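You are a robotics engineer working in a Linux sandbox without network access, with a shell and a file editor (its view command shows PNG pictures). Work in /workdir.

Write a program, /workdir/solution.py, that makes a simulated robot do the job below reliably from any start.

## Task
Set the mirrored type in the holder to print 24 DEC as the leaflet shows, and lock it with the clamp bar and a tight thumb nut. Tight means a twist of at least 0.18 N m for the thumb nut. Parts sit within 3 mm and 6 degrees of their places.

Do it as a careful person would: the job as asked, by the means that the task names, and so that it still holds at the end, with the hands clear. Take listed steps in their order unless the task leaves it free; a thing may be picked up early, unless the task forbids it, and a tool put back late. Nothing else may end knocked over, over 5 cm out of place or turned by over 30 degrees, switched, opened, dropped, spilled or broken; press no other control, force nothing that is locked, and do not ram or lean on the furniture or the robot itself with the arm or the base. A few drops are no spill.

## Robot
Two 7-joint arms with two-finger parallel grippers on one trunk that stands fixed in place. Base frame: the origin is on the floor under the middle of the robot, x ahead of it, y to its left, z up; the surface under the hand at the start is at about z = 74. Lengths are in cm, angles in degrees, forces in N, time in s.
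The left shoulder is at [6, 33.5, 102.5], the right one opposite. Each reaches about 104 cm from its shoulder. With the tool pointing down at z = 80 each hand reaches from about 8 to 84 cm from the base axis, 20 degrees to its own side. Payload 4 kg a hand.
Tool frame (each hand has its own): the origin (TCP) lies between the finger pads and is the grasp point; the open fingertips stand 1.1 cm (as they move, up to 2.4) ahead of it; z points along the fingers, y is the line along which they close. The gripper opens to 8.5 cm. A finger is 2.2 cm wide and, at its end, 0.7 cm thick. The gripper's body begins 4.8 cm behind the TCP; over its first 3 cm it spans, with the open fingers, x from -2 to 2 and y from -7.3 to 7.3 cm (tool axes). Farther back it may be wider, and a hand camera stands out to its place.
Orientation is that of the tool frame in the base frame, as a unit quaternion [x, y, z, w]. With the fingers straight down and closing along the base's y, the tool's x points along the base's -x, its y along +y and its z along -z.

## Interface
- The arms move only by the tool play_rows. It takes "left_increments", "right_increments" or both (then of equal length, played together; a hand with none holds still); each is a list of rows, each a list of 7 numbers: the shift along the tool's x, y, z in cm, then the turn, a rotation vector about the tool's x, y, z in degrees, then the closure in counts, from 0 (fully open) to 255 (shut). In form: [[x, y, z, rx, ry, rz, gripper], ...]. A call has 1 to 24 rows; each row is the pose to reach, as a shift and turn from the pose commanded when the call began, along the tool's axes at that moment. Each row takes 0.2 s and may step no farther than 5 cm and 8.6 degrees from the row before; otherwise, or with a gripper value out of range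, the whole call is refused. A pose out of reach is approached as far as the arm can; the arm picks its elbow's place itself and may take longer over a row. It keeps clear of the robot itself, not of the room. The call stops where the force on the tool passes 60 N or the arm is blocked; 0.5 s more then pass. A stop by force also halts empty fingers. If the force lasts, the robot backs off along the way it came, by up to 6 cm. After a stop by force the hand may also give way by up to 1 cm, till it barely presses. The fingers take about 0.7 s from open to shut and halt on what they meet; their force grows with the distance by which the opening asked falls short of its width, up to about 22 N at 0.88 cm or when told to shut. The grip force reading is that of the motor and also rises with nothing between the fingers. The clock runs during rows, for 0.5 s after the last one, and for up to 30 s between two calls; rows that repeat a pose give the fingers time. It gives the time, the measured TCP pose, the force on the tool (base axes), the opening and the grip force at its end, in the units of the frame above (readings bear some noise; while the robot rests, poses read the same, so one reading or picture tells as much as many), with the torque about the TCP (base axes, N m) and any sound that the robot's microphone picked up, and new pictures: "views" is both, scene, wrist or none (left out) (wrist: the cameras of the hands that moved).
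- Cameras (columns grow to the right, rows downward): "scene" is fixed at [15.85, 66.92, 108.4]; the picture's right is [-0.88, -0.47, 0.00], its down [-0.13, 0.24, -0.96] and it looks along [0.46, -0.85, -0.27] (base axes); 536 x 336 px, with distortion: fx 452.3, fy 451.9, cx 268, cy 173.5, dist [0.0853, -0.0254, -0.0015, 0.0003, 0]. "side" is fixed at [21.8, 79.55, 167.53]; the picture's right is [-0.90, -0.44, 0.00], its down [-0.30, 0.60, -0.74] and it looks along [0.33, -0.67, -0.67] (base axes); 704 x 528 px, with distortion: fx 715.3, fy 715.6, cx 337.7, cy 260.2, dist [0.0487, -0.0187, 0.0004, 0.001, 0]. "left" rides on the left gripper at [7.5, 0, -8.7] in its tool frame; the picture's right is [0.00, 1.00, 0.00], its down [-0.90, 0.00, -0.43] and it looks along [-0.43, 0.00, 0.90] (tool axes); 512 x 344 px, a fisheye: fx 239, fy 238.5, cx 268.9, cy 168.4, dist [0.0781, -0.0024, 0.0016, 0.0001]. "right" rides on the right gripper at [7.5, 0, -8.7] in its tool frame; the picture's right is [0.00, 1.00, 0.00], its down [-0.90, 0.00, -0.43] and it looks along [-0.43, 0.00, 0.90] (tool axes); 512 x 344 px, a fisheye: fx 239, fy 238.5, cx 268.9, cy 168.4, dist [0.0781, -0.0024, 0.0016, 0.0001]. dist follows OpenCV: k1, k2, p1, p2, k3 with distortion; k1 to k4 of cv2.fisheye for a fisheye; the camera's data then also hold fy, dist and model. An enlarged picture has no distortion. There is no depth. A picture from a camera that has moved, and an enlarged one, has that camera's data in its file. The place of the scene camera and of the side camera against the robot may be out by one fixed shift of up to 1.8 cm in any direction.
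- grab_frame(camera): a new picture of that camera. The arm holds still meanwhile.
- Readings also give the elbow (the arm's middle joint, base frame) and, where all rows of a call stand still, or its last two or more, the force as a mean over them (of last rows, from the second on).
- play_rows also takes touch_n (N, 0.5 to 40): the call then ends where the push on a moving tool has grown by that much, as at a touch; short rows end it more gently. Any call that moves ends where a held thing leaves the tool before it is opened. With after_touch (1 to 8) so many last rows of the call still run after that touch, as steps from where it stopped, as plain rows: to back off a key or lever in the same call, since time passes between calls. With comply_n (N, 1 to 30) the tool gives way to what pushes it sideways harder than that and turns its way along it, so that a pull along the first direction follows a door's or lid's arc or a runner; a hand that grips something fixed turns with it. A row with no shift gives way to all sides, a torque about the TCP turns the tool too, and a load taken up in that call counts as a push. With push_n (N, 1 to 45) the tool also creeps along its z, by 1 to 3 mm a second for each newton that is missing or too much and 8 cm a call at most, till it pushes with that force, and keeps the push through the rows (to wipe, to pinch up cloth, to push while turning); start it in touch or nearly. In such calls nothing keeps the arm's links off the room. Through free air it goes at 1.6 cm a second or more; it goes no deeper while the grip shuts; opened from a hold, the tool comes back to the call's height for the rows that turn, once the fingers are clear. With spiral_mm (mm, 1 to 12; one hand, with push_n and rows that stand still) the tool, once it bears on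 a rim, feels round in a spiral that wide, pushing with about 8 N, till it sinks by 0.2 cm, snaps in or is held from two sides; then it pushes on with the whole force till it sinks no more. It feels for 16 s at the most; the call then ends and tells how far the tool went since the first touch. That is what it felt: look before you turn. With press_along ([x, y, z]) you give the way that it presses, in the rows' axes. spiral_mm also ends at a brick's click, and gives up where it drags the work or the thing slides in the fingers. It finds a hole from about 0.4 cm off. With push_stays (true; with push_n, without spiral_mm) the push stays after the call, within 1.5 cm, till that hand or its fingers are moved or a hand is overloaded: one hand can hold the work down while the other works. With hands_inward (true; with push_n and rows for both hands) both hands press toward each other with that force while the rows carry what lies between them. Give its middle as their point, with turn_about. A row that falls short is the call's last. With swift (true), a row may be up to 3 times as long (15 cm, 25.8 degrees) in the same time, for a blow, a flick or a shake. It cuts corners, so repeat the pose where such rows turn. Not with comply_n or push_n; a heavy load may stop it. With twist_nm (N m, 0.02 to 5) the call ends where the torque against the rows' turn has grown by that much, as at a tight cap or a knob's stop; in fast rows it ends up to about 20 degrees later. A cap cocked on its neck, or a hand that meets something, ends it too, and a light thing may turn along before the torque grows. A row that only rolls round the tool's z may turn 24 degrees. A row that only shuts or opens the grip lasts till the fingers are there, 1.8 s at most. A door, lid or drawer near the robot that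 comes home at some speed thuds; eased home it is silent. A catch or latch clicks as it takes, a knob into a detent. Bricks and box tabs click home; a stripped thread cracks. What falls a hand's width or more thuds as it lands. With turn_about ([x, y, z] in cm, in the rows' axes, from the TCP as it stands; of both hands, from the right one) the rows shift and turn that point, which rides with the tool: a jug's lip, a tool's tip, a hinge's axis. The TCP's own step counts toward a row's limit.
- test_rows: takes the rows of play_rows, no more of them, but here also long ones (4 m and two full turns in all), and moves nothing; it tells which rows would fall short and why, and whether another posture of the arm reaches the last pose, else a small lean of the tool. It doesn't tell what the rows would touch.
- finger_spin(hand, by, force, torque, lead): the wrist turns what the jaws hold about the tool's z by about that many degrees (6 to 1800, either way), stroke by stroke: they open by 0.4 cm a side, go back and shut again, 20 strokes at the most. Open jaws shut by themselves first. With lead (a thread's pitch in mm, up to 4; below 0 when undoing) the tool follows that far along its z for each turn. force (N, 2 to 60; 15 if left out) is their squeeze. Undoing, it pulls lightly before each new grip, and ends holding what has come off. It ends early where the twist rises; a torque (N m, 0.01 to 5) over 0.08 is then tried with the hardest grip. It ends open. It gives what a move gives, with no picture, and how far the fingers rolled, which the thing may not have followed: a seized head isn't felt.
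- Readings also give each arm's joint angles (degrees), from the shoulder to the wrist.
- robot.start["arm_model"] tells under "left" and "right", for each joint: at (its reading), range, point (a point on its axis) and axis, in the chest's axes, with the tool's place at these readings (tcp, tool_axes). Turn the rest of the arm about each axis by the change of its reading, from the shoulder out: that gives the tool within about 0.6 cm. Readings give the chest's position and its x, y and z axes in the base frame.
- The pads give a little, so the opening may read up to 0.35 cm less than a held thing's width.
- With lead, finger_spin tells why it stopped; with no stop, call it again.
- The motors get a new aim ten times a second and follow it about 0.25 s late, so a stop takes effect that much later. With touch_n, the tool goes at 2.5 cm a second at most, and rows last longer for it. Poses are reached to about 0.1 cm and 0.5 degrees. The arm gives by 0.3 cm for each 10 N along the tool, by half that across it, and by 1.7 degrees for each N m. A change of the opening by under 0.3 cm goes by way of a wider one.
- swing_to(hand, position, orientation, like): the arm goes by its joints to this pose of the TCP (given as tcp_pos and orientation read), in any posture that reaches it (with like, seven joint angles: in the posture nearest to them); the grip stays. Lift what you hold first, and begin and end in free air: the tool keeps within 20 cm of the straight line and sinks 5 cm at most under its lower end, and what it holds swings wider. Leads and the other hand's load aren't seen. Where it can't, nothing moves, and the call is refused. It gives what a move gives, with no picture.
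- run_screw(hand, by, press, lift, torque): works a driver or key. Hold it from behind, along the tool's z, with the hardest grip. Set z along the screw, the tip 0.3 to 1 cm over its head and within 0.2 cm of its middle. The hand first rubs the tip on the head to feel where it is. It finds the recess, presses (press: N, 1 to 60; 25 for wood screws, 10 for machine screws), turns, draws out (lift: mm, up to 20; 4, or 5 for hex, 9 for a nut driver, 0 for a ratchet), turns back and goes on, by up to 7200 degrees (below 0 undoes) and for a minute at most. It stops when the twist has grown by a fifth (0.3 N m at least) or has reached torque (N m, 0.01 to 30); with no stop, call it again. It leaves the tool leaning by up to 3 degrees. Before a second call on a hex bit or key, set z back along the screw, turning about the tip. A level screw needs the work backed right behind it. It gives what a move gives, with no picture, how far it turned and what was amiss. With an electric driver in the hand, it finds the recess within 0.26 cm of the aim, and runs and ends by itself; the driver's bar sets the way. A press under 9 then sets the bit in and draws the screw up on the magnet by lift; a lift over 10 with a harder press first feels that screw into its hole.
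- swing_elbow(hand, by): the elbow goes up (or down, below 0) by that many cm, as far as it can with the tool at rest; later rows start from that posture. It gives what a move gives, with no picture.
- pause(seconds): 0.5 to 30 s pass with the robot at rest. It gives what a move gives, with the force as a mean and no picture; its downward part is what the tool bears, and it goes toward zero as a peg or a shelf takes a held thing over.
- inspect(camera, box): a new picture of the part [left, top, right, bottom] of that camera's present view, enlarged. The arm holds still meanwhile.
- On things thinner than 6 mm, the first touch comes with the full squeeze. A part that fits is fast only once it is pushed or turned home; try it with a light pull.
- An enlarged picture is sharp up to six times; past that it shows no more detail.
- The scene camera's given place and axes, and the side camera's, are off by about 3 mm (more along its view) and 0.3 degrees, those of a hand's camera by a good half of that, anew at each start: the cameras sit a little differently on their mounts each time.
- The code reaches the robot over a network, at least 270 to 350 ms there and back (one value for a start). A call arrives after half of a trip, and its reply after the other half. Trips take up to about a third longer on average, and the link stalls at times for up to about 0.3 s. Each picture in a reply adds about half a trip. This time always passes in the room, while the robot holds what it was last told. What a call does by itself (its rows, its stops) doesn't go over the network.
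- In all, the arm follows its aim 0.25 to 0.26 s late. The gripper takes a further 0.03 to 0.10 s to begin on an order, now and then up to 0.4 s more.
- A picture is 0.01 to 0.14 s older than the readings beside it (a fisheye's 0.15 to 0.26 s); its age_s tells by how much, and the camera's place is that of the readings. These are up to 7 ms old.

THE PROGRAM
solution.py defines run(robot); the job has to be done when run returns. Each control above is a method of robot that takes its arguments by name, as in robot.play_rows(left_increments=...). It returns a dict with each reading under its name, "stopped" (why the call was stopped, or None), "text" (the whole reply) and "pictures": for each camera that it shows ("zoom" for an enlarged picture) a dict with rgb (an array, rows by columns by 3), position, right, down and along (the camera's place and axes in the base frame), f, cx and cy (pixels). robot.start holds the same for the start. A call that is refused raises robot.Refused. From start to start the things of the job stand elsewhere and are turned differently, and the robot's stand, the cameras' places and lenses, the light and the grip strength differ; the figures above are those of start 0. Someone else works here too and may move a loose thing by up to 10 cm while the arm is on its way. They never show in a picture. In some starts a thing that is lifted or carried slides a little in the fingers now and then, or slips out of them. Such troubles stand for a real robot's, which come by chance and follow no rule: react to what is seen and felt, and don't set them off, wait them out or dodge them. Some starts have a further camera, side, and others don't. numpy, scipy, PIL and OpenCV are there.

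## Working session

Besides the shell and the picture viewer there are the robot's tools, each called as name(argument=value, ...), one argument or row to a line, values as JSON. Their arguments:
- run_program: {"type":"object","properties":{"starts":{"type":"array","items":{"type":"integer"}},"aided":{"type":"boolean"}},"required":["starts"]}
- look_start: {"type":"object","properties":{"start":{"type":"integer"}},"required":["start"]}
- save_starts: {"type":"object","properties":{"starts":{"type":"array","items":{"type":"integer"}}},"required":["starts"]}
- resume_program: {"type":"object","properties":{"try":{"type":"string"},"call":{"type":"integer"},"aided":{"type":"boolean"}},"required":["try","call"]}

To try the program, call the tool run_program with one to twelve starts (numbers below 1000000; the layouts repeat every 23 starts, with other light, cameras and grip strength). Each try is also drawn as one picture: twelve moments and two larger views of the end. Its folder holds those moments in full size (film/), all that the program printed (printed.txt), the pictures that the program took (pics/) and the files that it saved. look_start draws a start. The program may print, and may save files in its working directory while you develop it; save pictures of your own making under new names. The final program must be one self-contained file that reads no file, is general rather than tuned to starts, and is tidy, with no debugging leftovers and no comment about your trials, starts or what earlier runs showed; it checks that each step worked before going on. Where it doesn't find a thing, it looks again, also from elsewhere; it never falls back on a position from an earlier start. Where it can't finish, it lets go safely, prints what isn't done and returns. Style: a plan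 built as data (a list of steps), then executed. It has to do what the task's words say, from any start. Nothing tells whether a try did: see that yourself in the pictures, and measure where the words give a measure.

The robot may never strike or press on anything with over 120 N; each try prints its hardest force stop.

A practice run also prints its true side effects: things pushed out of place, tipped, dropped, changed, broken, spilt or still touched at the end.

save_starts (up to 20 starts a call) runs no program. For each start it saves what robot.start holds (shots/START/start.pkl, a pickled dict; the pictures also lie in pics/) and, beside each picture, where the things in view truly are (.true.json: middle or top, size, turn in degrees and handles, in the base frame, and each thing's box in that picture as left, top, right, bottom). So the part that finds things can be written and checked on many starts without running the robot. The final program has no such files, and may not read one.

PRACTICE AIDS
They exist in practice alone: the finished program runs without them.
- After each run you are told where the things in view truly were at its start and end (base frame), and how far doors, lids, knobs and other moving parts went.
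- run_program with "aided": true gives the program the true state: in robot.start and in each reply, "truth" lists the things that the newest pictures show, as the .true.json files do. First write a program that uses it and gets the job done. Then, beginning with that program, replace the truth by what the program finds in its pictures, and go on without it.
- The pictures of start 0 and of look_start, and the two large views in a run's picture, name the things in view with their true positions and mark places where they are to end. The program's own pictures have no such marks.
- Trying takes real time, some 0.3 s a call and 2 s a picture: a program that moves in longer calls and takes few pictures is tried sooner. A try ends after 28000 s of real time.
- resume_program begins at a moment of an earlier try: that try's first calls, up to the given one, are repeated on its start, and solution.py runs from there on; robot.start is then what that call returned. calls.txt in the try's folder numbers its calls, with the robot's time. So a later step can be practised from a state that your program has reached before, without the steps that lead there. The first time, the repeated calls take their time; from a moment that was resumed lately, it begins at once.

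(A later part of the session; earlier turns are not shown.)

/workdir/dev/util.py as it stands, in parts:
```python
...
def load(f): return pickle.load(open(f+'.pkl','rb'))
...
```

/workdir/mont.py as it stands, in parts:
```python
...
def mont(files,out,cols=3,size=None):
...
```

```bash
cd /workdir && ls -R src dev && cat src/1_geometry.py src/2_shapes.py src/3_parts.py
```

```text
dev:
base0.py
geo.py
geo1.py
hook.py
t.py
util.py

src:
1_geometry.py
2_shapes.py
3_parts.py
4_vision.py
5_arm.py
"""Set the date type 24 DEC in its holder and lock it with the clamp bar and the thumb nut.

Lengths are in cm and angles in degrees. A pose is a 4 x 4 matrix in the base frame.
"""
from collections import namedtuple
from functools import lru_cache
from itertools import product

import cv2
import numpy as np
from numpy.linalg import inv, norm
from scipy.spatial.transform import Rotation

X, Y, Z = np.eye(3)
TABLE = 74.0


class Trouble(Exception):
    """A step did not work."""


# ---------------------------------------------------------------- geometry

def shift(*offset):
    pose = np.eye(4)
    pose[:3, 3] = np.ravel(offset)
    return pose


def turn(rotvec):
    pose = np.eye(4)
    pose[:3, :3] = cv2.Rodrigues(np.radians(np.asarray(rotvec, float)))[0]
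    return pose


def rotvec_of(pose):
    return Rotation.from_matrix(pose[:3, :3]).as_rotvec(degrees=True)


def carry(pose, points):
    return np.asarray(points) @ pose[:3, :3].T + pose[:3, 3]


def unit(v):
    return v / np.maximum(norm(v, axis=-1, keepdims=True), 1e-9)


def angle(a, b):
    return np.degrees(np.arccos(np.clip(unit(a) @ unit(b), -1, 1)))


def swing(a, b):
    """The rotation vector of the shortest turn that takes direction a to b."""
    return unit(np.cross(a, b)) * angle(a, b)


def heading(degrees, lean=90.0):
    """The direction that leans this far from the vertical toward a compass heading."""
    a, b = np.radians([degrees, lean])
    return np.array([np.cos(a) * np.sin(b), np.sin(a) * np.sin(b), np.cos(b)])


def spin(pose):
    """A pose's turn alone."""
    return shift(-pose[:3, 3]) @ pose


def grid(*axes):
    return np.stack(np.meshgrid(*axes, indexing="ij"), -1).reshape(-1, len(axes))


def span(half, step):
    n = int(round(half / step))
    return np.arange(-n, n + 1) * step


# ---------------------------------------------------------------- shapes

PAINTS = ("beige", "red", "brass", "grey", "dark", "any")
Prism = namedtuple("Prism", "outline low high paint bevel", defaults=("any", 0.0))


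def oblong(x0, x1, y0, y1):
    return np.array([[x0, y0], [x1, y0], [x1, y1], [x0, y1]], float)


def polygon(x, y, radius, corners=12):
    a = (np.arange(corners) + 0.5) * 2 * np.pi / corners
    return np.c_[x + radius * np.cos(a), y + radius * np.sin(a)]


def stroke(a, b, radius):
    a, b = np.array(a), np.array(b)
    arc = np.arctan2(*(b - a)[::-1]) + np.radians([-90, -45, 0, 45, 90])
    cap = radius * np.c_[np.cos(arc), np.sin(arc)]
    return np.vstack([b + cap, a - cap])


class Solid:
    """A union of convex prisms."""

    def __init__(self, prisms):
        self.prisms = prisms
        self.corners = [np.array([[*p, z] for z in (q.low, q.high) for p in q.outline]) for q in prisms]
        self.planes = np.zeros((len(prisms), max(len(q.outline) for q in prisms) + 2, 4))
        for planes, q in zip(self.planes, prisms):
            along = unit(np.roll(q.outline, -1, 0) - q.outline)
            out = np.c_[along[:, 1], -along[:, 0], 0 * along[:, 0]]
            planes[:] = 0, 0, 1, -q.high
            planes[-1] = 0, 0, -1, q.low
            planes[:len(out)] = np.c_[out, -(out[:, :2] * q.outline).sum(1)]
        self.hull = np.vstack(self.corners)
        self.middle = (self.hull.min(0) + self.hull.max(0)) / 2
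        self.radius = norm(self.hull - self.middle, axis=1).max()

    def _heights(self, points):
        flat = self.planes.reshape(-1, 4)
        return (points @ flat[:, :3].T + flat[:, 3]).reshape(len(points), *self.planes.shape[:2])

    def gaps(self, points):
        """How far each point lies outside each prism."""
        return self._heights(points).max(2)

    def hides(self, points, eye):
        start = self._heights(points)
        rate = self._heights(eye[None]) - start
        crossing = -start / np.where(abs(rate) < 1e-9, 1e-9, rate)
        enter = np.where(rate < 0, crossing, 0).max(2)
        leave = np.where(rate >= 0, crossing, 1).min(2)
        return (enter < leave).any(1)

    def rims(self, pitch):
        """Points along all edges, with the normals of the two faces that meet there."""
        rows = []
        for index, (q, planes, corners) in enumerate(zip(self.prisms, self.planes, self.corners)):
            n = len(q.outline)
            for i in range(n):
                j, side = (i + 1) % n, planes[i, :3]
                for a, b, other in ((i, j, -Z), (n + i, n + j, Z), (j, n + j, planes[j, :3])):
                    count = max(1, round(norm(corners[b] - corners[a]) / pitch))
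                    for t in (np.arange(count) + 0.5) / count:
                        rows.append([*(corners[a] + t * (corners[b] - corners[a])), *side, *other, index])
        rows = np.array(rows)
        return rows[:, :3], rows[:, 3:6], rows[:, 6:9], rows[:, 9].astype(int)


class Shape(Solid):
    """A solid with the edges and the painted spots by which it is told in a picture."""

    def __init__(self, prisms, pitch):
        super().__init__(prisms)
        paints = np.array([PAINTS.index(q.paint) for q in prisms])
        points, first, second, owner = self.rims(pitch)
        self.smooth = (first * second).sum(1) > 0.6
        bare, real = [], np.zeros(len(points), bool)
        for face, other in ((first, second), (second, first)):
            over = self.gaps(points + 0.01 * (face + other))
            under = self.gaps(points + 0.01 * (other - face)).min(1)
            bare.append(self.gaps(points + 0.01 * (face - other * ~self.smooth[:, None])).min(1) > 0)
            other_paint = (over.min(1) < 0) & (paints[over.argmin(1)] != paints[owner])
            real |= bare[-1] & (other_paint | (over.min(1) > 0) & ((under > 0) | self.smooth))
        self.points, self.smooth = points[real], self.smooth[real]
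        self.normals = np.stack([first, second], 1)[real]
        self.bare = np.stack(bare, 1)[real]
        self.bevel = np.array([q.bevel for q in prisms])[owner][real]
        self.red = (paints == PAINTS.index("red"))[owner][real]
        self.spots, self.spot_normals, self.spot_paints = self._spots(paints, pitch)

    def _spots(self, paints, pitch):
        rows, rng = [], np.random.default_rng(0)
        for q, planes, corners, paint in zip(self.prisms, self.planes, self.corners, paints):
            n = len(q.outline)
            faces = [(corners[[i, (i + 1) % n, n + (i + 1) % n, n + i]], planes[i, :3]) for i in range(n)]
            for face, normal in faces + [(corners[:n], -Z), (corners[n:], Z)]:
                middle = face.mean(0)
                a, b = face - middle, np.roll(face, -1, 0) - middle
                areas = norm(np.cross(a, b), axis=1) / 2
                count = int(areas.sum() / pitch ** 2 * (1.0 if q.paint == "red" else 0.5) + 0.3)
                k = rng.choice(len(face), count, p=areas / areas.sum())
                t, r = rng.random((2, count, 1))
                spots = middle + 0.9 * np.sqrt(r) * (t * a[k] + (1 - t) * b[k]) + 0.01 * normal
                rows += [[*p, *normal, paint] for p in spots if q.paint != "any"]
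        rows = np.array(rows).reshape(-1, 7)
        rows = rows[self.gaps(rows[:, :3]).min(1) > 0]
        return rows[:, :3], rows[:, 3:6], rows[:, 6].astype(int)

    def edges_from(self, eye):
        """The edge points that show from this eye, their outward directions, and which of them border red."""
        sight = unit(eye - self.points)
        facing = np.einsum("ijk,ik->ij", self.normals, sight)
        outline = facing.prod(1) < 0
        shown = ((facing > 0.02) & self.bare).any(1) & (outline | ~(self.smooth | self.red))
        normals, sight, facing = self.normals[shown], sight[shown], facing[shown]
        corner = normals.sum(1)
        outward = unit(np.cross(np.cross(normals[:, 0], normals[:, 1]), sight))
        outward[(outward * corner).sum(1) < 0] *= -1
        bulge = np.where(outline[shown, None], outward, unit(corner))
        points = self.points[shown] + self.bevel[shown, None] * (bulge - corner)
        free = ~self.hides(self.points[shown] + 0.02 * ((facing > 0)[:, :, None] * normals).sum(1), eye)
        return points[free], outward[free], self.red[shown][free]

    def spots_from(self, eye):
        shown = (unit(eye - self.spots) * self.spot_normals).sum(1) > 0.2
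        shown[shown] = ~self.hides(self.spots[shown], eye)
        return self.spots[shown], self.spot_paints[shown]


# The mirrored glyphs as lines, seen from above with the block's foot at the top.
GLYPHS = {
    "2": [[(0.6, 0.58), (0.36, 0.92), (-0.3, 0.92), (-0.6, 0.58), (-0.6, 0.2), (0.6, -0.72), (0.6, -0.92),
           (-0.6, -0.92)]],
    "4": [[(-0.37, -0.92), (-0.37, 0.92), (0.6, -0.35), (-0.65, -0.35)]],
    "5": [[(-0.58, 0.92), (0.48, 0.92), (0.53, 0.18), (-0.27, 0.18), (-0.6, -0.12), (-0.6, -0.6), (-0.27, -0.92),
           (0.33, -0.92), (0.6, -0.68)]],
    "6": [[(-0.48, 0.92), (0.12, 0.92), (0.6, 0.35), (0.6, -0.6), (0.27, -0.92), (-0.27, -0.92), (-0.6, -0.6),
           (-0.6, -0.18), (-0.27, 0.12), (0.6, 0.12)]],
    "A": [[(-0.6, -0.92), (0, 0.92), (0.6, -0.92)], [(-0.4, -0.4), (0.4, -0.4)]],
    "C": [[(-0.6, 0.63), (-0.27, 0.92), (0.26, 0.92), (0.6, 0.5), (0.6, -0.5), (0.26, -0.92), (-0.27, -0.92),
           (-0.6, -0.63)]],
    "D": [[(0.6, 0.92), (-0.05, 0.92), (-0.6, 0.45), (-0.6, -0.45), (-0.05, -0.92), (0.6, -0.92), (0.6, 0.92)]],
    "E": [[(-0.6, 0.92), (0.6, 0.92), (0.6, -0.92), (-0.6, -0.92)], [(0.6, 0), (-0.36, 0)]],
    "N": [[(-0.6, 0.92), (-0.6, -0.92), (0.6, 0.92), (0.6, -0.92)]],
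}
BODY = Prism(oblong(-1.1, 1.1, -1.2, 1.2), 0, 2.8, "beige", 0.1)
FOOT = Prism(oblong(-1.05, 1.05, 1.0, 1.8), 0, 0.92, "beige", 0.1)
SPACER = [BODY._replace(high=2.4, paint="grey"), FOOT._replace(paint="grey")]
BAR = [Prism(oblong(-6.58, 6.58, -1.89, 1.89), 0, 1.08, "brass")]
NUT = [Prism(polygon(0, 0, 1.4), 1.45, 2.7, "red", 0.03), Prism(polygon(0, 0, 0.69), 0, 1.45)]

# The holder's frame lies on the table under the stud, with x along the row and y toward the back.
FLOOR, SHELF, STUD_TOP, ROW_Y = 1.6, 2.55, 4.78, -3.25
HOLDER = [
    Prism(oblong(-7.96, 7.96, -5.62, -4.6), 0, SHELF, "dark"),
    Prism(oblong(-7.96, 7.96, -1.25, 1.77), 0, SHELF, "dark"),
    Prism(oblong(-7.96, -6.78, -4.6, -1.25), 0, SHELF, "dark"),
    Prism(oblong(6.78, 7.96, -4.6, -1.25), 0, SHELF, "dark"),
    Prism(oblong(-6.78, 6.78, -4.6, -1.25), 0, FLOOR, "dark"),
    Prism(oblong(-10.2, 10.2, -3.1, -0.72), 0, 0.26, "dark"),
    Prism(polygon(0, 0, 0.3), SHELF, STUD_TOP, "any", 0.1),
    Prism(polygon(-5, 0, 0.3), SHELF, 3.15, "any", 0.1),
    Prism(polygon(5, 0, 0.3), SHELF, 3.15, "any", 0.1),
]


def type_block(glyph):
    lines = [pair for line in GLYPHS[glyph] for pair in zip(line, line[1:])]
    return [BODY, FOOT] + [Prism(stroke(a, b, 0.15), 2.8, 3.0, "red") for a, b in lines]


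def tip_ahead(width):
    """How far the fingertips stand ahead of the TCP at this opening."""
    return np.sqrt(32.66 - (width / 2 - 0.6) ** 2) - 3.29


class Bulk(Solid):
    """A solid with points on its edges, for telling how near it comes to another."""

    def __init__(self, prisms, pitch):
        super().__init__(prisms)
        self.skin = np.vstack([self.hull, self.rims(pitch)[0]])


@lru_cache(None)
def hand_bulk(width):
    """The fingers, and the rest of the hand, in the tool frame."""
    inner, tip = width / 2, tip_ahead(width)

    def pair(half, near, far, low, high):
        return [Prism(oblong(-half, half, *sorted((s * near, s * far))), low, high) for s in (-1, 1)]

    fingers = pair(1.1, inner, inner + 0.7, tip - 3.8, tip) + pair(0.75, inner + 0.7, inner + 1.35, tip - 3.8, tip - 0.55)
    rest = pair(1.45, inner, inner + 3.1, tip - 6, tip - 3.8) + [
        Prism(oblong(-2, 2, -7.4, 7.4), -10.5, -3.6),
        Prism(polygon(0, 0, 4.6, 8), -31, -10.3),
        Prism(oblong(-5.4, -2.8, -1.9, 1.9), -15, -8.4),
        Prism(oblong(4, 10.2, -2.5, 2.5), -24, -8.3)]
    return Bulk(fingers, 0.4), Bulk(rest, 2.5)
```

```bash
cd /workdir && cat src/4_vision.py src/5_arm.py dev/hook.py && tail -40 solution.py && cat mont.py
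```

```text
# ---------------------------------------------------------------- vision

class View:
    """An undistorted picture with its camera."""

    def __init__(self, picture, camera, white):
        self.camera = camera
        self.f, self.centre = picture["f"], np.array([picture["cx"], picture["cy"]])
        self.size = np.array(picture["rgb"].shape[1::-1])
        light = np.log(cv2.GaussianBlur(picture["rgb"].astype(np.float32), (0, 0), 1.0) + 12)
        r, g, b = cv2.split(light - np.log(white + 12).astype(np.float32))
        self.tones = cv2.merge([g, 2 * (r - g), 2 * (g - b)])
        red = (r - g > 0.45) & (g - b < 0.45)
        self.near_red = cv2.dilate(red.astype(np.float32), np.ones((7, 7)))
        self.free = np.ones(g.shape, np.uint8)

    def project(self, points):
        local = carry(inv(self.camera), points)
        return self.f * local[..., :2] / np.maximum(local[..., 2:], 0.1) + self.centre

    def blank(self, corners):
        """Leave out the part of the picture that a convex body covers."""
        pixels = np.clip(self.project(corners), -2e4, 2e4).astype(np.int32)
        cv2.fillConvexPoly(self.free, cv2.convexHull(pixels), 0)

    def shows(self, pixels):
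        cell = np.clip(np.round(pixels).astype(int), 0, self.size - 1)
        return ((pixels > 3) & (pixels < self.size - 4)).all(-1) & (self.free[cell[..., 1], cell[..., 0]] > 0)


def sample(image, pixels):
    pixels = np.asarray(pixels, np.float32)
    return cv2.remap(image, pixels[..., 0], pixels[..., 1], cv2.INTER_LINEAR, borderMode=cv2.BORDER_REPLICATE)


Match = namedtuple("Match", "points pull miss weight")


def match_edges(shape, pose, view, reach):
    """For each edge point in sight: how far off the nearest edge in the picture is, and along what direction."""
    points, pull, red = shape.edges_from(carry(inv(pose), view.camera[:3, 3]))
    points, pull = carry(pose, points), pull @ pose[:3, :3].T
    pixels = view.project(points)
    shown = view.shows(pixels)
    points, pull, red, pixels = points[shown], pull[shown], red[shown], pixels[shown]
    if not len(points):
        return Match(points, pull, np.zeros(0), np.zeros(0))
    across = unit(pull @ view.camera[:3, :2])
    scale = ((view.project(points + 0.01 * pull) - pixels) * across).sum(1) / 0.01
    steps = span(np.ceil(reach * scale.max()) + 2, 1.0)
    line = pixels[:, None] + steps[:, None] * across[:, None]
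    aside = 2 * across[:, None, ::-1] * [1, -1]
    profile = sum(sample(view.tones, line + k * aside) for k in (-1, 0, 1)) / 3
    change, near_red = np.gradient(profile, axis=1), sample(view.near_red, line)
    slope = np.where(red[:, None], np.maximum(-change[..., 1], 0) * near_red, norm(change, axis=2) * (1 - near_red))
    left, mid, right = slope[:, :-2], slope[:, 1:-1], slope[:, 2:]
    offset = (steps[1:-1] + 0.5 * (left - right) / np.minimum(left - 2 * mid + right, -1e-9)) / scale[:, None]
    strength = mid ** 2 / (mid ** 2 + 0.015 ** 2) * ((mid >= left) & (mid > right) & view.shows(line[:, 1:-1]))
    appeal = strength * mid ** 0.5 * np.exp(-1.5 * np.minimum(abs(offset) / reach, 4) ** 2)
    best = np.arange(len(points)), appeal.argmax(1)
    return Match(points, pull, np.clip(offset[best], -2 * reach, 2 * reach), strength[best])


def levers(match, origin):
    """How a small shift and a small turn about the origin move each edge point along its pull."""
    return np.c_[match.pull, np.cross(match.points - origin, match.pull)]


def robust_step(rows, miss, weight, reach, stiffness, strain):
    step = np.zeros(rows.shape[1])
    for _ in range(4):
        w = weight / (1 + ((miss - rows @ step) / (0.4 * reach)) ** 2) ** 2
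        step = np.linalg.solve((rows.T * w) @ rows + stiffness + 0.3 * np.eye(len(step)),
                               (rows.T * w) @ miss - stiffness @ strain)
    return step


def nudged(pose, step, origin):
    return shift(origin + step[:3]) @ turn(np.degrees(step[3:])) @ shift(-origin) @ pose


# ---------------------------------------------------------------- arms

DOWN = turn(180 * Y)
CAMERA = np.array([[0, -0.9026, -0.4305, 7.5], [1, 0, 0, 0], [0, -0.4305, 0.9026, -8.75], [0, 0, 0, 1]])
UPPER_ARM, FOREARM, WRIST_TO_TCP = 42.1, 31.4, 31.0
SHUT = 255
CLEAR_HEIGHT = TABLE + 6.0


def tool_turn(yaw, lean=(0, 0, 0)):
    return turn(lean) @ turn(yaw * Z) @ DOWN


def yaw_and_lean(pose):
    lean = swing(-Z, pose[:3, 2])
    level = turn(-lean) @ spin(pose) @ DOWN
    return np.degrees(np.arctan2(level[1, 0], level[0, 0])), lean


def line(start, goal, step):
    """Evenly spaced poses on the straight way from start to goal."""
    move, rotvec = (goal - start)[:3, 3], rotvec_of(goal @ inv(start))
    count = int(max(norm(move) / step, norm(rotvec) / 6)) + 1
    return [shift(start[:3, 3] + t * move) @ turn(t * rotvec) @ spin(start) for t in np.arange(1, count + 1) / count]


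class Arm:
    """One arm: its moves, its grip and its camera."""

    def __init__(self, robot, side):
        self.robot, self.side = robot, side
        start = robot.start
        self.shoulder = np.add(start["chest position"], start["arm_model"][side]["point"][1])
        self.lens = start["pictures"][side]
        self.white = np.median(self.lens["rgb"][40:170, 130:400], axis=(0, 1))
        self.camera_fix = np.eye(4)
        self.closure = 0
        self.read(start)
        self.aim = self.pose

    def read(self, reply):
        self.pose = shift(reply[self.side + "_tcp_pos"])
        self.pose[:3, :3] = Rotation.from_quat(reply[self.side + "_orientation"]).as_matrix()
        self.width = reply[self.side + "_gripper_width"]
        self.elbow = np.array(reply[self.side + "_elbow"])
        self.force = np.array(reply.get(self.side + "_mean force", reply[self.side + "_ft_force"]))
        self.torque = np.array(reply[self.side + "_wrist_torque"])

    def posture(self, pose, elbow=None):
        """The arm's stretch, wrist bend, wrist roll and elbow at a pose, with the elbow at its highest."""
        wrist = carry(pose, -WRIST_TO_TCP * Z)
        stretch, way = norm(wrist - self.shoulder), unit(wrist - self.shoulder)
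        if elbow is None:
            along = min((UPPER_ARM ** 2 - FOREARM ** 2 + stretch ** 2) / (2 * stretch), UPPER_ARM)
            elbow = self.shoulder + along * way + np.sqrt(UPPER_ARM ** 2 - along ** 2) * unit(Z - way[2] * way)
        forearm = (wrist - elbow) @ pose[:3, :3]
        return stretch, angle(forearm, Z), np.degrees(np.arctan2(forearm[1], forearm[0])), elbow

    def reaches(self, pose, spare=0.5):
        stretch, bend, roll, _ = self.posture(pose)
        return 29 < stretch < UPPER_ARM + FOREARM - spare and 14 < bend < 110 and abs(roll) < 150

    def rows(self, poses):
        steps = [inv(self.aim) @ pose for pose in poses]
        return {self.side + "_increments": [[*map(float, s[:3, 3]), *map(float, rotvec_of(s)), self.closure] for s in steps]}

    def play(self, poses, **how):
        """Go through the poses. Tells why the arm stopped short, or None."""
        for first in range(0, len(poses), 20):
            batch = poses[first:first + 20]
            reply = self.robot.play_rows(**self.rows(batch), **how)
            self.read(reply)
            miss = inv(batch[-1]) @ self.pose
            if reply["stopped"] or norm(miss[:3, 3]) > 1.0 or norm(rotvec_of(miss)) > 2.5:
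                level = norm(rotvec_of(miss)) < 0.8
                self.aim = shift(self.pose[:3, 3]) @ spin(batch[-1] if level else self.pose)
                return reply["stopped"] or "the pose is out of reach"
            self.aim = batch[-1]
        return None

    def move(self, goal, step=2.5, **how):
        return self.play(line(self.aim, goal, step), **how)

    def settle(self, goal, within=0.06):
        """In free air, take out the small error with which the arm came to a pose."""
        for _ in range(4):
            miss, rotvec = (goal - self.pose)[:3, 3], rotvec_of(goal @ inv(self.pose))
            if norm(rotvec) < 0.45:
                rotvec = 0 * rotvec
                if abs(miss[:2]).max() < within and abs(miss[2]) < 2 * within:
                    break
            self.move(shift(self.aim[:3, 3] + 0.8 * miss) @ turn(rotvec) @ spin(self.aim), 0.1)
        self.aim = goal

    def open_to(self, width):
        self.closure = int(np.clip(round((8.54 - width) / 0.03365), 0, SHUT))
        return self.play([self.aim] * 2)

    def shut(self):
        self.closure = SHUT
        return self.play([self.aim] * 3)

    def lifted(self, pose, load=()):
        """The pose raised till the hand and its load clear all that stands on the table."""
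        points = np.vstack([bulk.hull for bulk in hand_bulk(3.0)] + [np.reshape(load, (-1, 3))])
        return shift(0, 0, max(0, CLEAR_HEIGHT - carry(pose, points)[:, 2].min())) @ pose

    def route(self, start, goal, load, detour):
        """Poses over the table from start to goal, turning the way that keeps the wrist within its range."""
        (yaw, lean), (end_yaw, end_lean) = yaw_and_lean(start), yaw_and_lean(goal)
        move, roll_now = (goal - start)[:3, 3], self.posture(self.pose, self.elbow)[2]
        routes = []
        for laps in (-1, 0, 1):
            twist = (end_yaw - yaw + 180) % 360 - 180 + 360 * laps
            count = int(max((norm(move) + 3 * detour) / 3.5, (abs(twist) + norm(end_lean - lean)) / 8)) + 1
            poses = [shift(start[:3, 3] + t * move - detour * np.sin(np.pi * t) * X)
                     @ tool_turn(yaw + t * twist, lean + t * (end_lean - lean)) for t in np.arange(1, count + 1) / count]
            rolls = np.unwrap([roll_now] + [self.posture(pose)[2] for pose in poses], period=360)
            routes.append((abs(rolls[-1]), laps, poses))
        return [self.lifted(pose, load) for pose in min(routes)[2]]

    def raise_elbow(self):
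        sag = self.posture(self.pose)[3][2] - self.elbow[2]
        if sag > 2.5:
            self.read(self.robot.swing_elbow(hand=self.side, by=float(sag)))

    def picture(self, target, radius):
        """An enlarged view of what lies within the radius of a point."""
        sight = carry(inv(self.pose @ CAMERA), target)
        off, lens = np.radians(angle(sight, Z)), self.lens
        bent = off * (1 + sum(k * off ** (2 * i + 2) for i, k in enumerate(lens["dist"])))
        middle = np.array([lens["cx"], lens["cy"]]) + lens["f"] * bent * unit(sight[:2])
        half, size = lens["f"] * np.arctan(radius / norm(sight)), lens["rgb"].shape[1::-1]
        box = [int(v) for s in (-1, 1) for v in np.clip(middle + s * half, 0, size)]
        picture = self.robot.inspect(camera=self.side, box=box)["pictures"]["zoom"]
        given = shift(picture["position"])
        given[:3, :3] = Rotation.from_matrix(np.c_[picture["right"], picture["down"], picture["along"]]).as_matrix()
        view = View(picture, given @ self.camera_fix, self.white)
        fingers, rest = hand_bulk(round(self.width, 1))
        for corners in fingers.corners + rest.corners[:3]:
            view.blank(carry(self.pose, corners + 0.08 * np.sign(corners - corners.mean(0))))
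        return view




# ---- development hooks
import pickle as _pk, time as _time
_n = [0]
_picture = Arm.picture
def _saving(self, target, radius):
    real = self.robot
    class Tap:
        def inspect(s, **k):
            s.r = real.inspect(**k); return s.r
    self.robot = tap = Tap()
    try: view = _picture(self, target, radius)
    finally: self.robot = real
    p = dict(tap.r['pictures']['zoom']); _n[0] += 1
    p.update(side=self.side, pose=self.pose, width=self.width, white=self.white, fix=self.camera_fix, target=target, radius=radius, free=np.packbits(view.free), rgb=cv2.imencode('.png', p['rgb'])[1])
    _pk.dump(p, open('v%03d.pkl' % _n[0], 'wb')); view.number = _n[0]
    return view
Arm.picture = _saving


# ---- development hooks
import pickle as _pk, time as _time
_n = [0]
_picture = Arm.picture
def _saving(self, target, radius):
    real = self.robot
    class Tap:
        def inspect(s, **k):
            s.r = real.inspect(**k); return s.r
    self.robot = tap = Tap()
    try: view = _picture(self, target, radius)
    finally: self.robot = real
    p = dict(tap.r['pictures']['zoom']); _n[0] += 1
    p.update(side=self.side, pose=self.pose, width=self.width, white=self.white, fix=self.camera_fix, target=target, radius=radius, free=np.packbits(view.free), rgb=cv2.imencode('.png', p['rgb'])[1])
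    _pk.dump(p, open('v%03d.pkl' % _n[0], 'wb')); view.number = _n[0]
    return view
Arm.picture = _saving
def run(robot):
    arms=[Arm(robot,s) for s in('left','right')]
    def travel(a,goal):
        for p in [a.route(a.aim,goal,(),0)]:
            r=a.play(p+[p[-1]]);m=a.posture(a.pose);print(a.side,r,(a.pose-goal)[:3,3].round(2),np.round(m[:3]),np.round(a.posture(a.pose,a.elbow)[:3]),(m[3]-a.elbow).round(1))
        a.raise_elbow()
    def park(a):
        s=1 if a.side=='left' else -1
        travel(a,shift(42,38*s,100)@tool_turn(90*s))
    park(arms[1])
    for a,s in zip(arms,(1,-1)):
        a.raise_elbow()
        for x,y in [(48,38),(68,38),(68,14),(48,14)]:
            tgt=np.array([x,y*s+2,75.]);R=tool_turn(35*s)
            eye=tgt+29*heading(180+35*s,14)
            travel(a,shift(eye)@R@shift(-CAMERA[:3,3]));a.picture(tgt,19)
        R=tool_turn(0,-25*Y)
        tgt=np.array([82,10*s,80.]);eye=np.array([48,14*s,103.])
        R=tool_turn(50*s,-30*Y)
        travel(a,shift(eye)@R@shift(-CAMERA[:3,3]));a.picture(tgt,30)
        park(a)
import sys,cv2,numpy as np
def mont(files,out,cols=3,size=None):
    ims=[cv2.imread(f) if isinstance(f,str) else f for f in files]
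    if size: ims=[cv2.resize(i,None,fx=size/max(i.shape[:2]),fy=size/max(i.shape[:2]),interpolation=cv2.INTER_AREA if size<max(i.shape[:2]) else cv2.INTER_CUBIC) for i in ims]
    h=max(i.shape[0] for i in ims);w=max(i.shape[1] for i in ims)
    rows=(len(ims)+cols-1)//cols
    M=np.zeros((h*rows,w*cols,3),np.uint8)
    for k,i in enumerate(ims):
        M[k//cols*h:k//cols*h+i.shape[0],k%cols*w:k%cols*w+i.shape[1]]=i
    cv2.imwrite(out,M)
if __name__=='__main__':
    mont(sys.argv[3:],sys.argv[1],int(sys.argv[2]))
```

```bash
cd /workdir && cat > dev/sheet.py <<'EOF'
import sys,glob,pickle,cv2,numpy as np
sys.path.insert(0,'/workdir')
from mont import mont
d=sys.argv[1]; nums=sys.argv[2].split(',') if len(sys.argv)>2 and sys.argv[2]!='all' else None
fs=sorted(glob.glob(d+'/v*.pkl'))
if nums: fs=[d+'/v%03d.pkl'%int(n) for n in nums]
ims=[]
for f in fs:
    p=pickle.load(open(f,'rb')); im=cv2.imdecode(p['rgb'],1)[:,:,::-1].copy()
    cv2.putText(im,f[-7:-4]+p['side'][0],(4,16),0,0.6,(0,255,0),2); ims.append(im)
mont(ims,'tmp/a.png',int(sys.argv[3]) if len(sys.argv)>3 else 5,int(sys.argv[4]) if len(sys.argv)>4 else 380)
EOF
python dev/sheet.py runs/008_start8; cp tmp/a.png tmp/b.png; python dev/sheet.py runs/008_start4
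```

```text
(no output)
```

View /workdir/tmp/a.png

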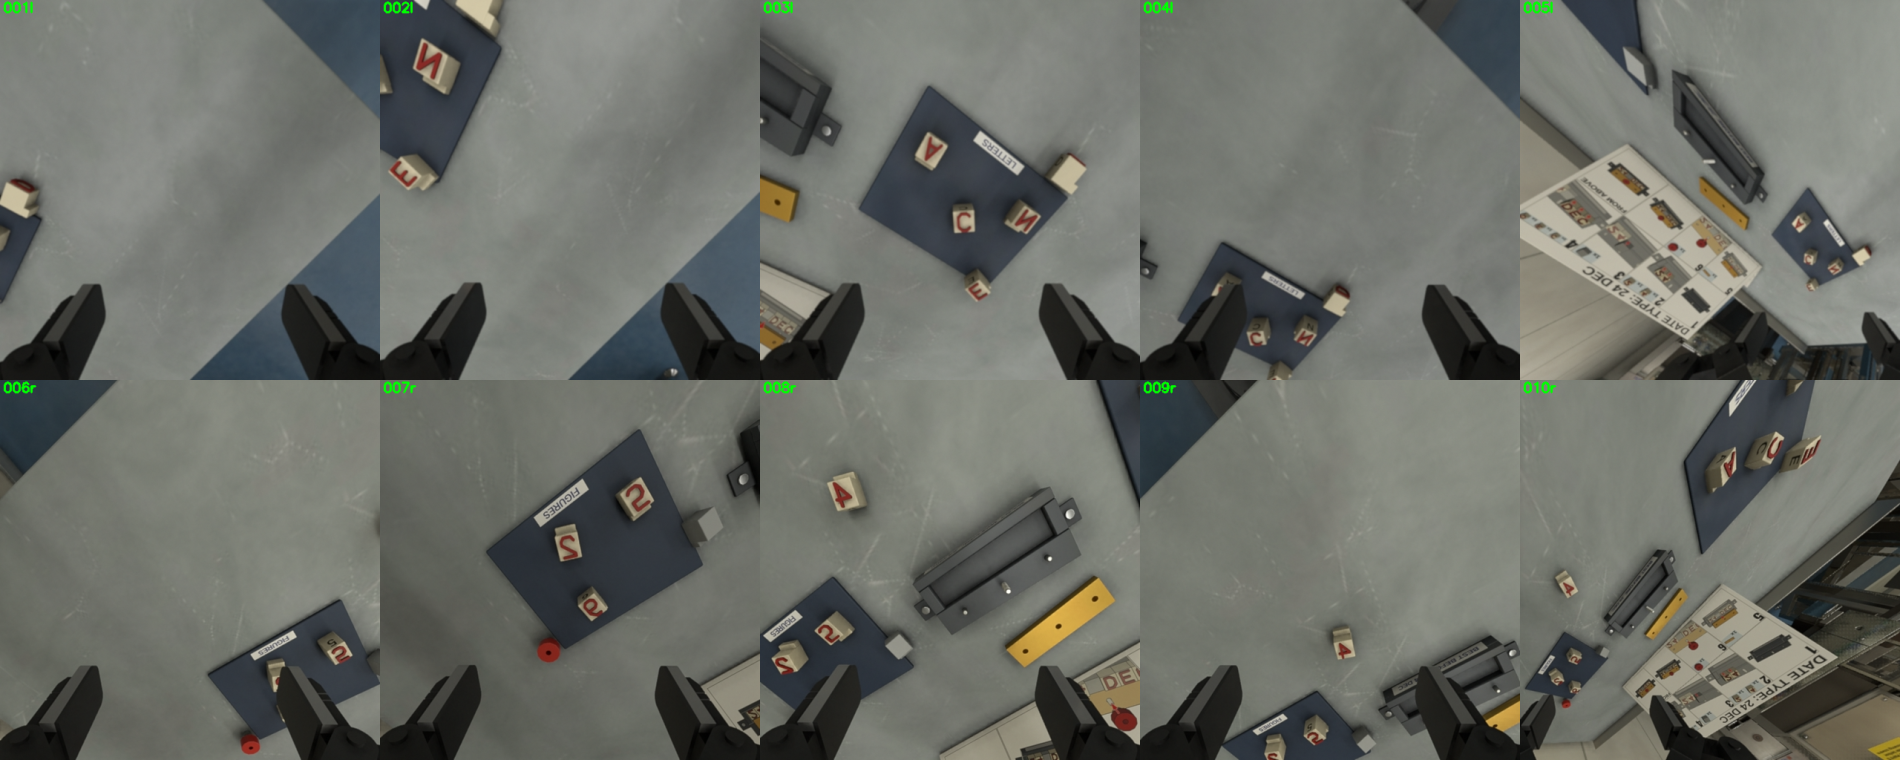

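View /workdir/tmp/b.png

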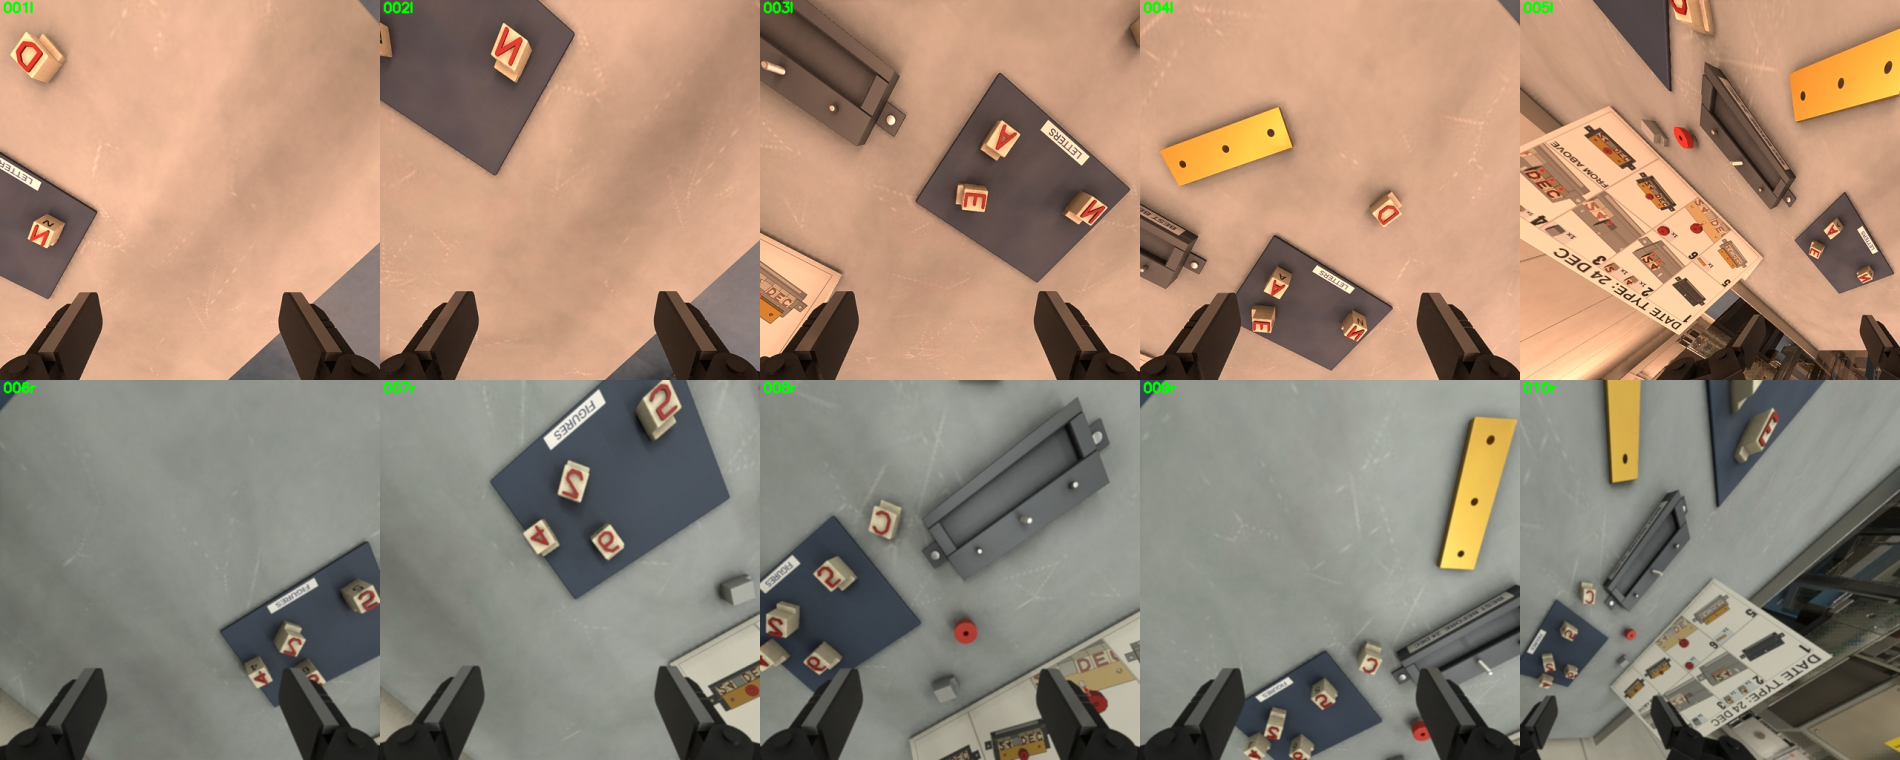

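```bash
cd /workdir && ls shots/0/pics && python - <<'EOF'
import json,glob
t=json.load(open(glob.glob('shots/4/pics/*side.true.json')[0]))
print(json.dumps(t)[:2500])
for s in range(12):
    T={}
    for f in glob.glob(f'shots/{s}/pics/*.true.json'):
        t=json.load(open(f)); t=t if isinstance(t,list) else t.get('things',t)
        for o in t: T[o['name']]=o
    print(s,[ (k[:12],{a:b for a,b in o.items() if a not in('name','box','size')}) for k,o in T.items() if 'leaf' in k or 'holder' in k or 'nut' in k])
EOF
```

```text
000_left.json
000_left.png
000_left.true.json
000_right.json
000_right.png
000_right.true.json
000_scene.json
000_scene.png
000_scene.true.json
000_side.json
000_side.png
000_side.true.json
{"time_s": 0.0, "things": [{"name": "letter c block", "centre": [69.1, 18.4, 76.1], "size": [2.2, 3.0, 3.0], "yaw": -51.0, "tilt": 0, "foot_top_z": [74.6, 77.6]}, {"name": "letter d block", "centre": [58.7, 24.5, 75.1], "size": [2.2, 3.0, 3.0], "yaw": 137.0, "tilt": 90, "foot_top_z": [74.0, 76.2], "box": [266, 447, 282, 460]}, {"name": "letter e block", "centre": [75.1, 25.2, 76.1], "size": [2.2, 3.0, 3.0], "yaw": -16.0, "tilt": 0, "foot_top_z": [74.6, 77.6], "box": [173, 377, 199, 406]}, {"name": "figure two block", "centre": [64.7, -33.9, 76.1], "size": [2.2, 3.0, 3.0], "yaw": 67.0, "tilt": 0, "foot_top_z": [74.6, 77.6], "box": [425, 137, 445, 162]}, {"name": "blank spacer", "centre": [71.5, -22.0, 75.5], "size": [2.2, 3.0, 2.4], "yaw": -89.0, "tilt": 20, "foot_top_z": [74.0, 77.0], "box": [360, 172, 381, 192]}, {"name": "figure four block", "centre": [55.6, -15.3, 75.5], "size": [2.2, 3.0, 3.0], "yaw": 68.0, "tilt": 0, "foot_top_z": [74.0, 77.0], "box": [421, 236, 443, 263]}, {"name": "clamp bar", "centre": [80.5, -4.6, 74.5], "size": [13.2, 3.8, 1.1], "yaw":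 -80.0, "tilt": 0, "foot_top_z": [74.0, 75.1], "box": [245, 197, 299, 268]}, {"name": "thumb nut", "centre": [73.7, -43.1, 75.3], "size": [2.8, 2.8, 2.7], "yaw": -14.0, "tilt": 0, "foot_top_z": [74.0, 76.7], "box": [408, 90, 423, 109]}, {"name": "letter n block", "centre": [65.3, 23.5, 76.1], "size": [2.2, 3.0, 3.0], "yaw": -87.0, "tilt": 0, "foot_top_z": [74.6, 77.6], "box": [234, 408, 255, 432]}, {"name": "letter a block", "centre": [65.3, 11.5, 76.1], "size": [2.2, 3.0, 3.0], "yaw": -88.0, "tilt": 0, "foot_top_z": [74.6, 77.6]}, {"name": "figure five block", "centre": [65.3, -26.5, 76.1], "size": [2.2, 3.0, 3.0], "yaw": -87.0, "tilt": 0, "foot_top_z": [74.6, 77.6], "box": [402, 166, 425, 188]}]}
0 [('thumb nut', {'centre': [74.5, 5.9, 75.3], 'yaw': 170.0, 'tilt': 0, 'foot_top_z': [74.0, 76.7]}), ('leaflet', {'centre': [88.5, -2.2, 87.3], 'yaw': -90.0, 'tilt': 0, 'foot_top_z': [74.0, 100.5]})]
1 [('thumb nut', {'centre': [72.8, 5.7, 75.3], 'yaw': 4.0, 'tilt': 0, 'foot_top_z': [74.0, 76.7]})]
2 [('thumb nut', {'centre': [75.0, -13.3, 75.3], 'yaw': 160.0, 'tilt': 0, 'foot_top_z': [74.0, 76.7]})]
3 [('thumb nut', {'centre': [61.5, -7.4, 75.3], 'yaw': 168.0, 'tilt': 0, 'foot_top_z': [74.0, 76.7]})]
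4 [('thumb nut', {'centre': [73.7, -43.1, 75.3], 'yaw': -14.0, 'tilt': 0, 'foot_top_z': [74.0, 76.7]})]
5 [('thumb nut', {'centre': [57.3, -38.8, 75.3], 'yaw': 15.0, 'tilt': 0, 'foot_top_z': [74.0, 76.7]})]
6 [('thumb nut', {'centre': [46.7, 0.8, 75.3], 'yaw': 92.0, 'tilt': 0, 'foot_top_z': [74.0, 76.7]})]
7 [('thumb nut', {'centre': [61.6, -33.0, 75.3], 'yaw': 12.0, 'tilt': 0, 'foot_top_z': [74.0, 76.7]}), ('leaflet', {'centre': [89.1, 0.4, 87.3], 'yaw': -87.0, 'tilt': 0, 'foot_top_z': [74.0, 100.5]})]
8 [('thumb nut', {'centre': [73.8, -13.7, 75.3], 'yaw': -152.0, 'tilt': 0, 'foot_top_z': [74.0, 76.7]})]
9 [('thumb nut', {'centre': [64.4, -1.2, 75.3], 'yaw': -72.0, 'tilt': 0, 'foot_top_z': [74.0, 76.7]})]
10 [('thumb nut', {'centre': [67.1, -14.5, 75.3], 'yaw': 134.0, 'tilt': 0, 'foot_top_z': [74.0, 76.7]})]
11 [('thumb nut', {'centre': [46.9, 9.1, 75.3], 'yaw': 34.0, 'tilt': 0, 'foot_top_z': [74.0, 76.7]})]
```

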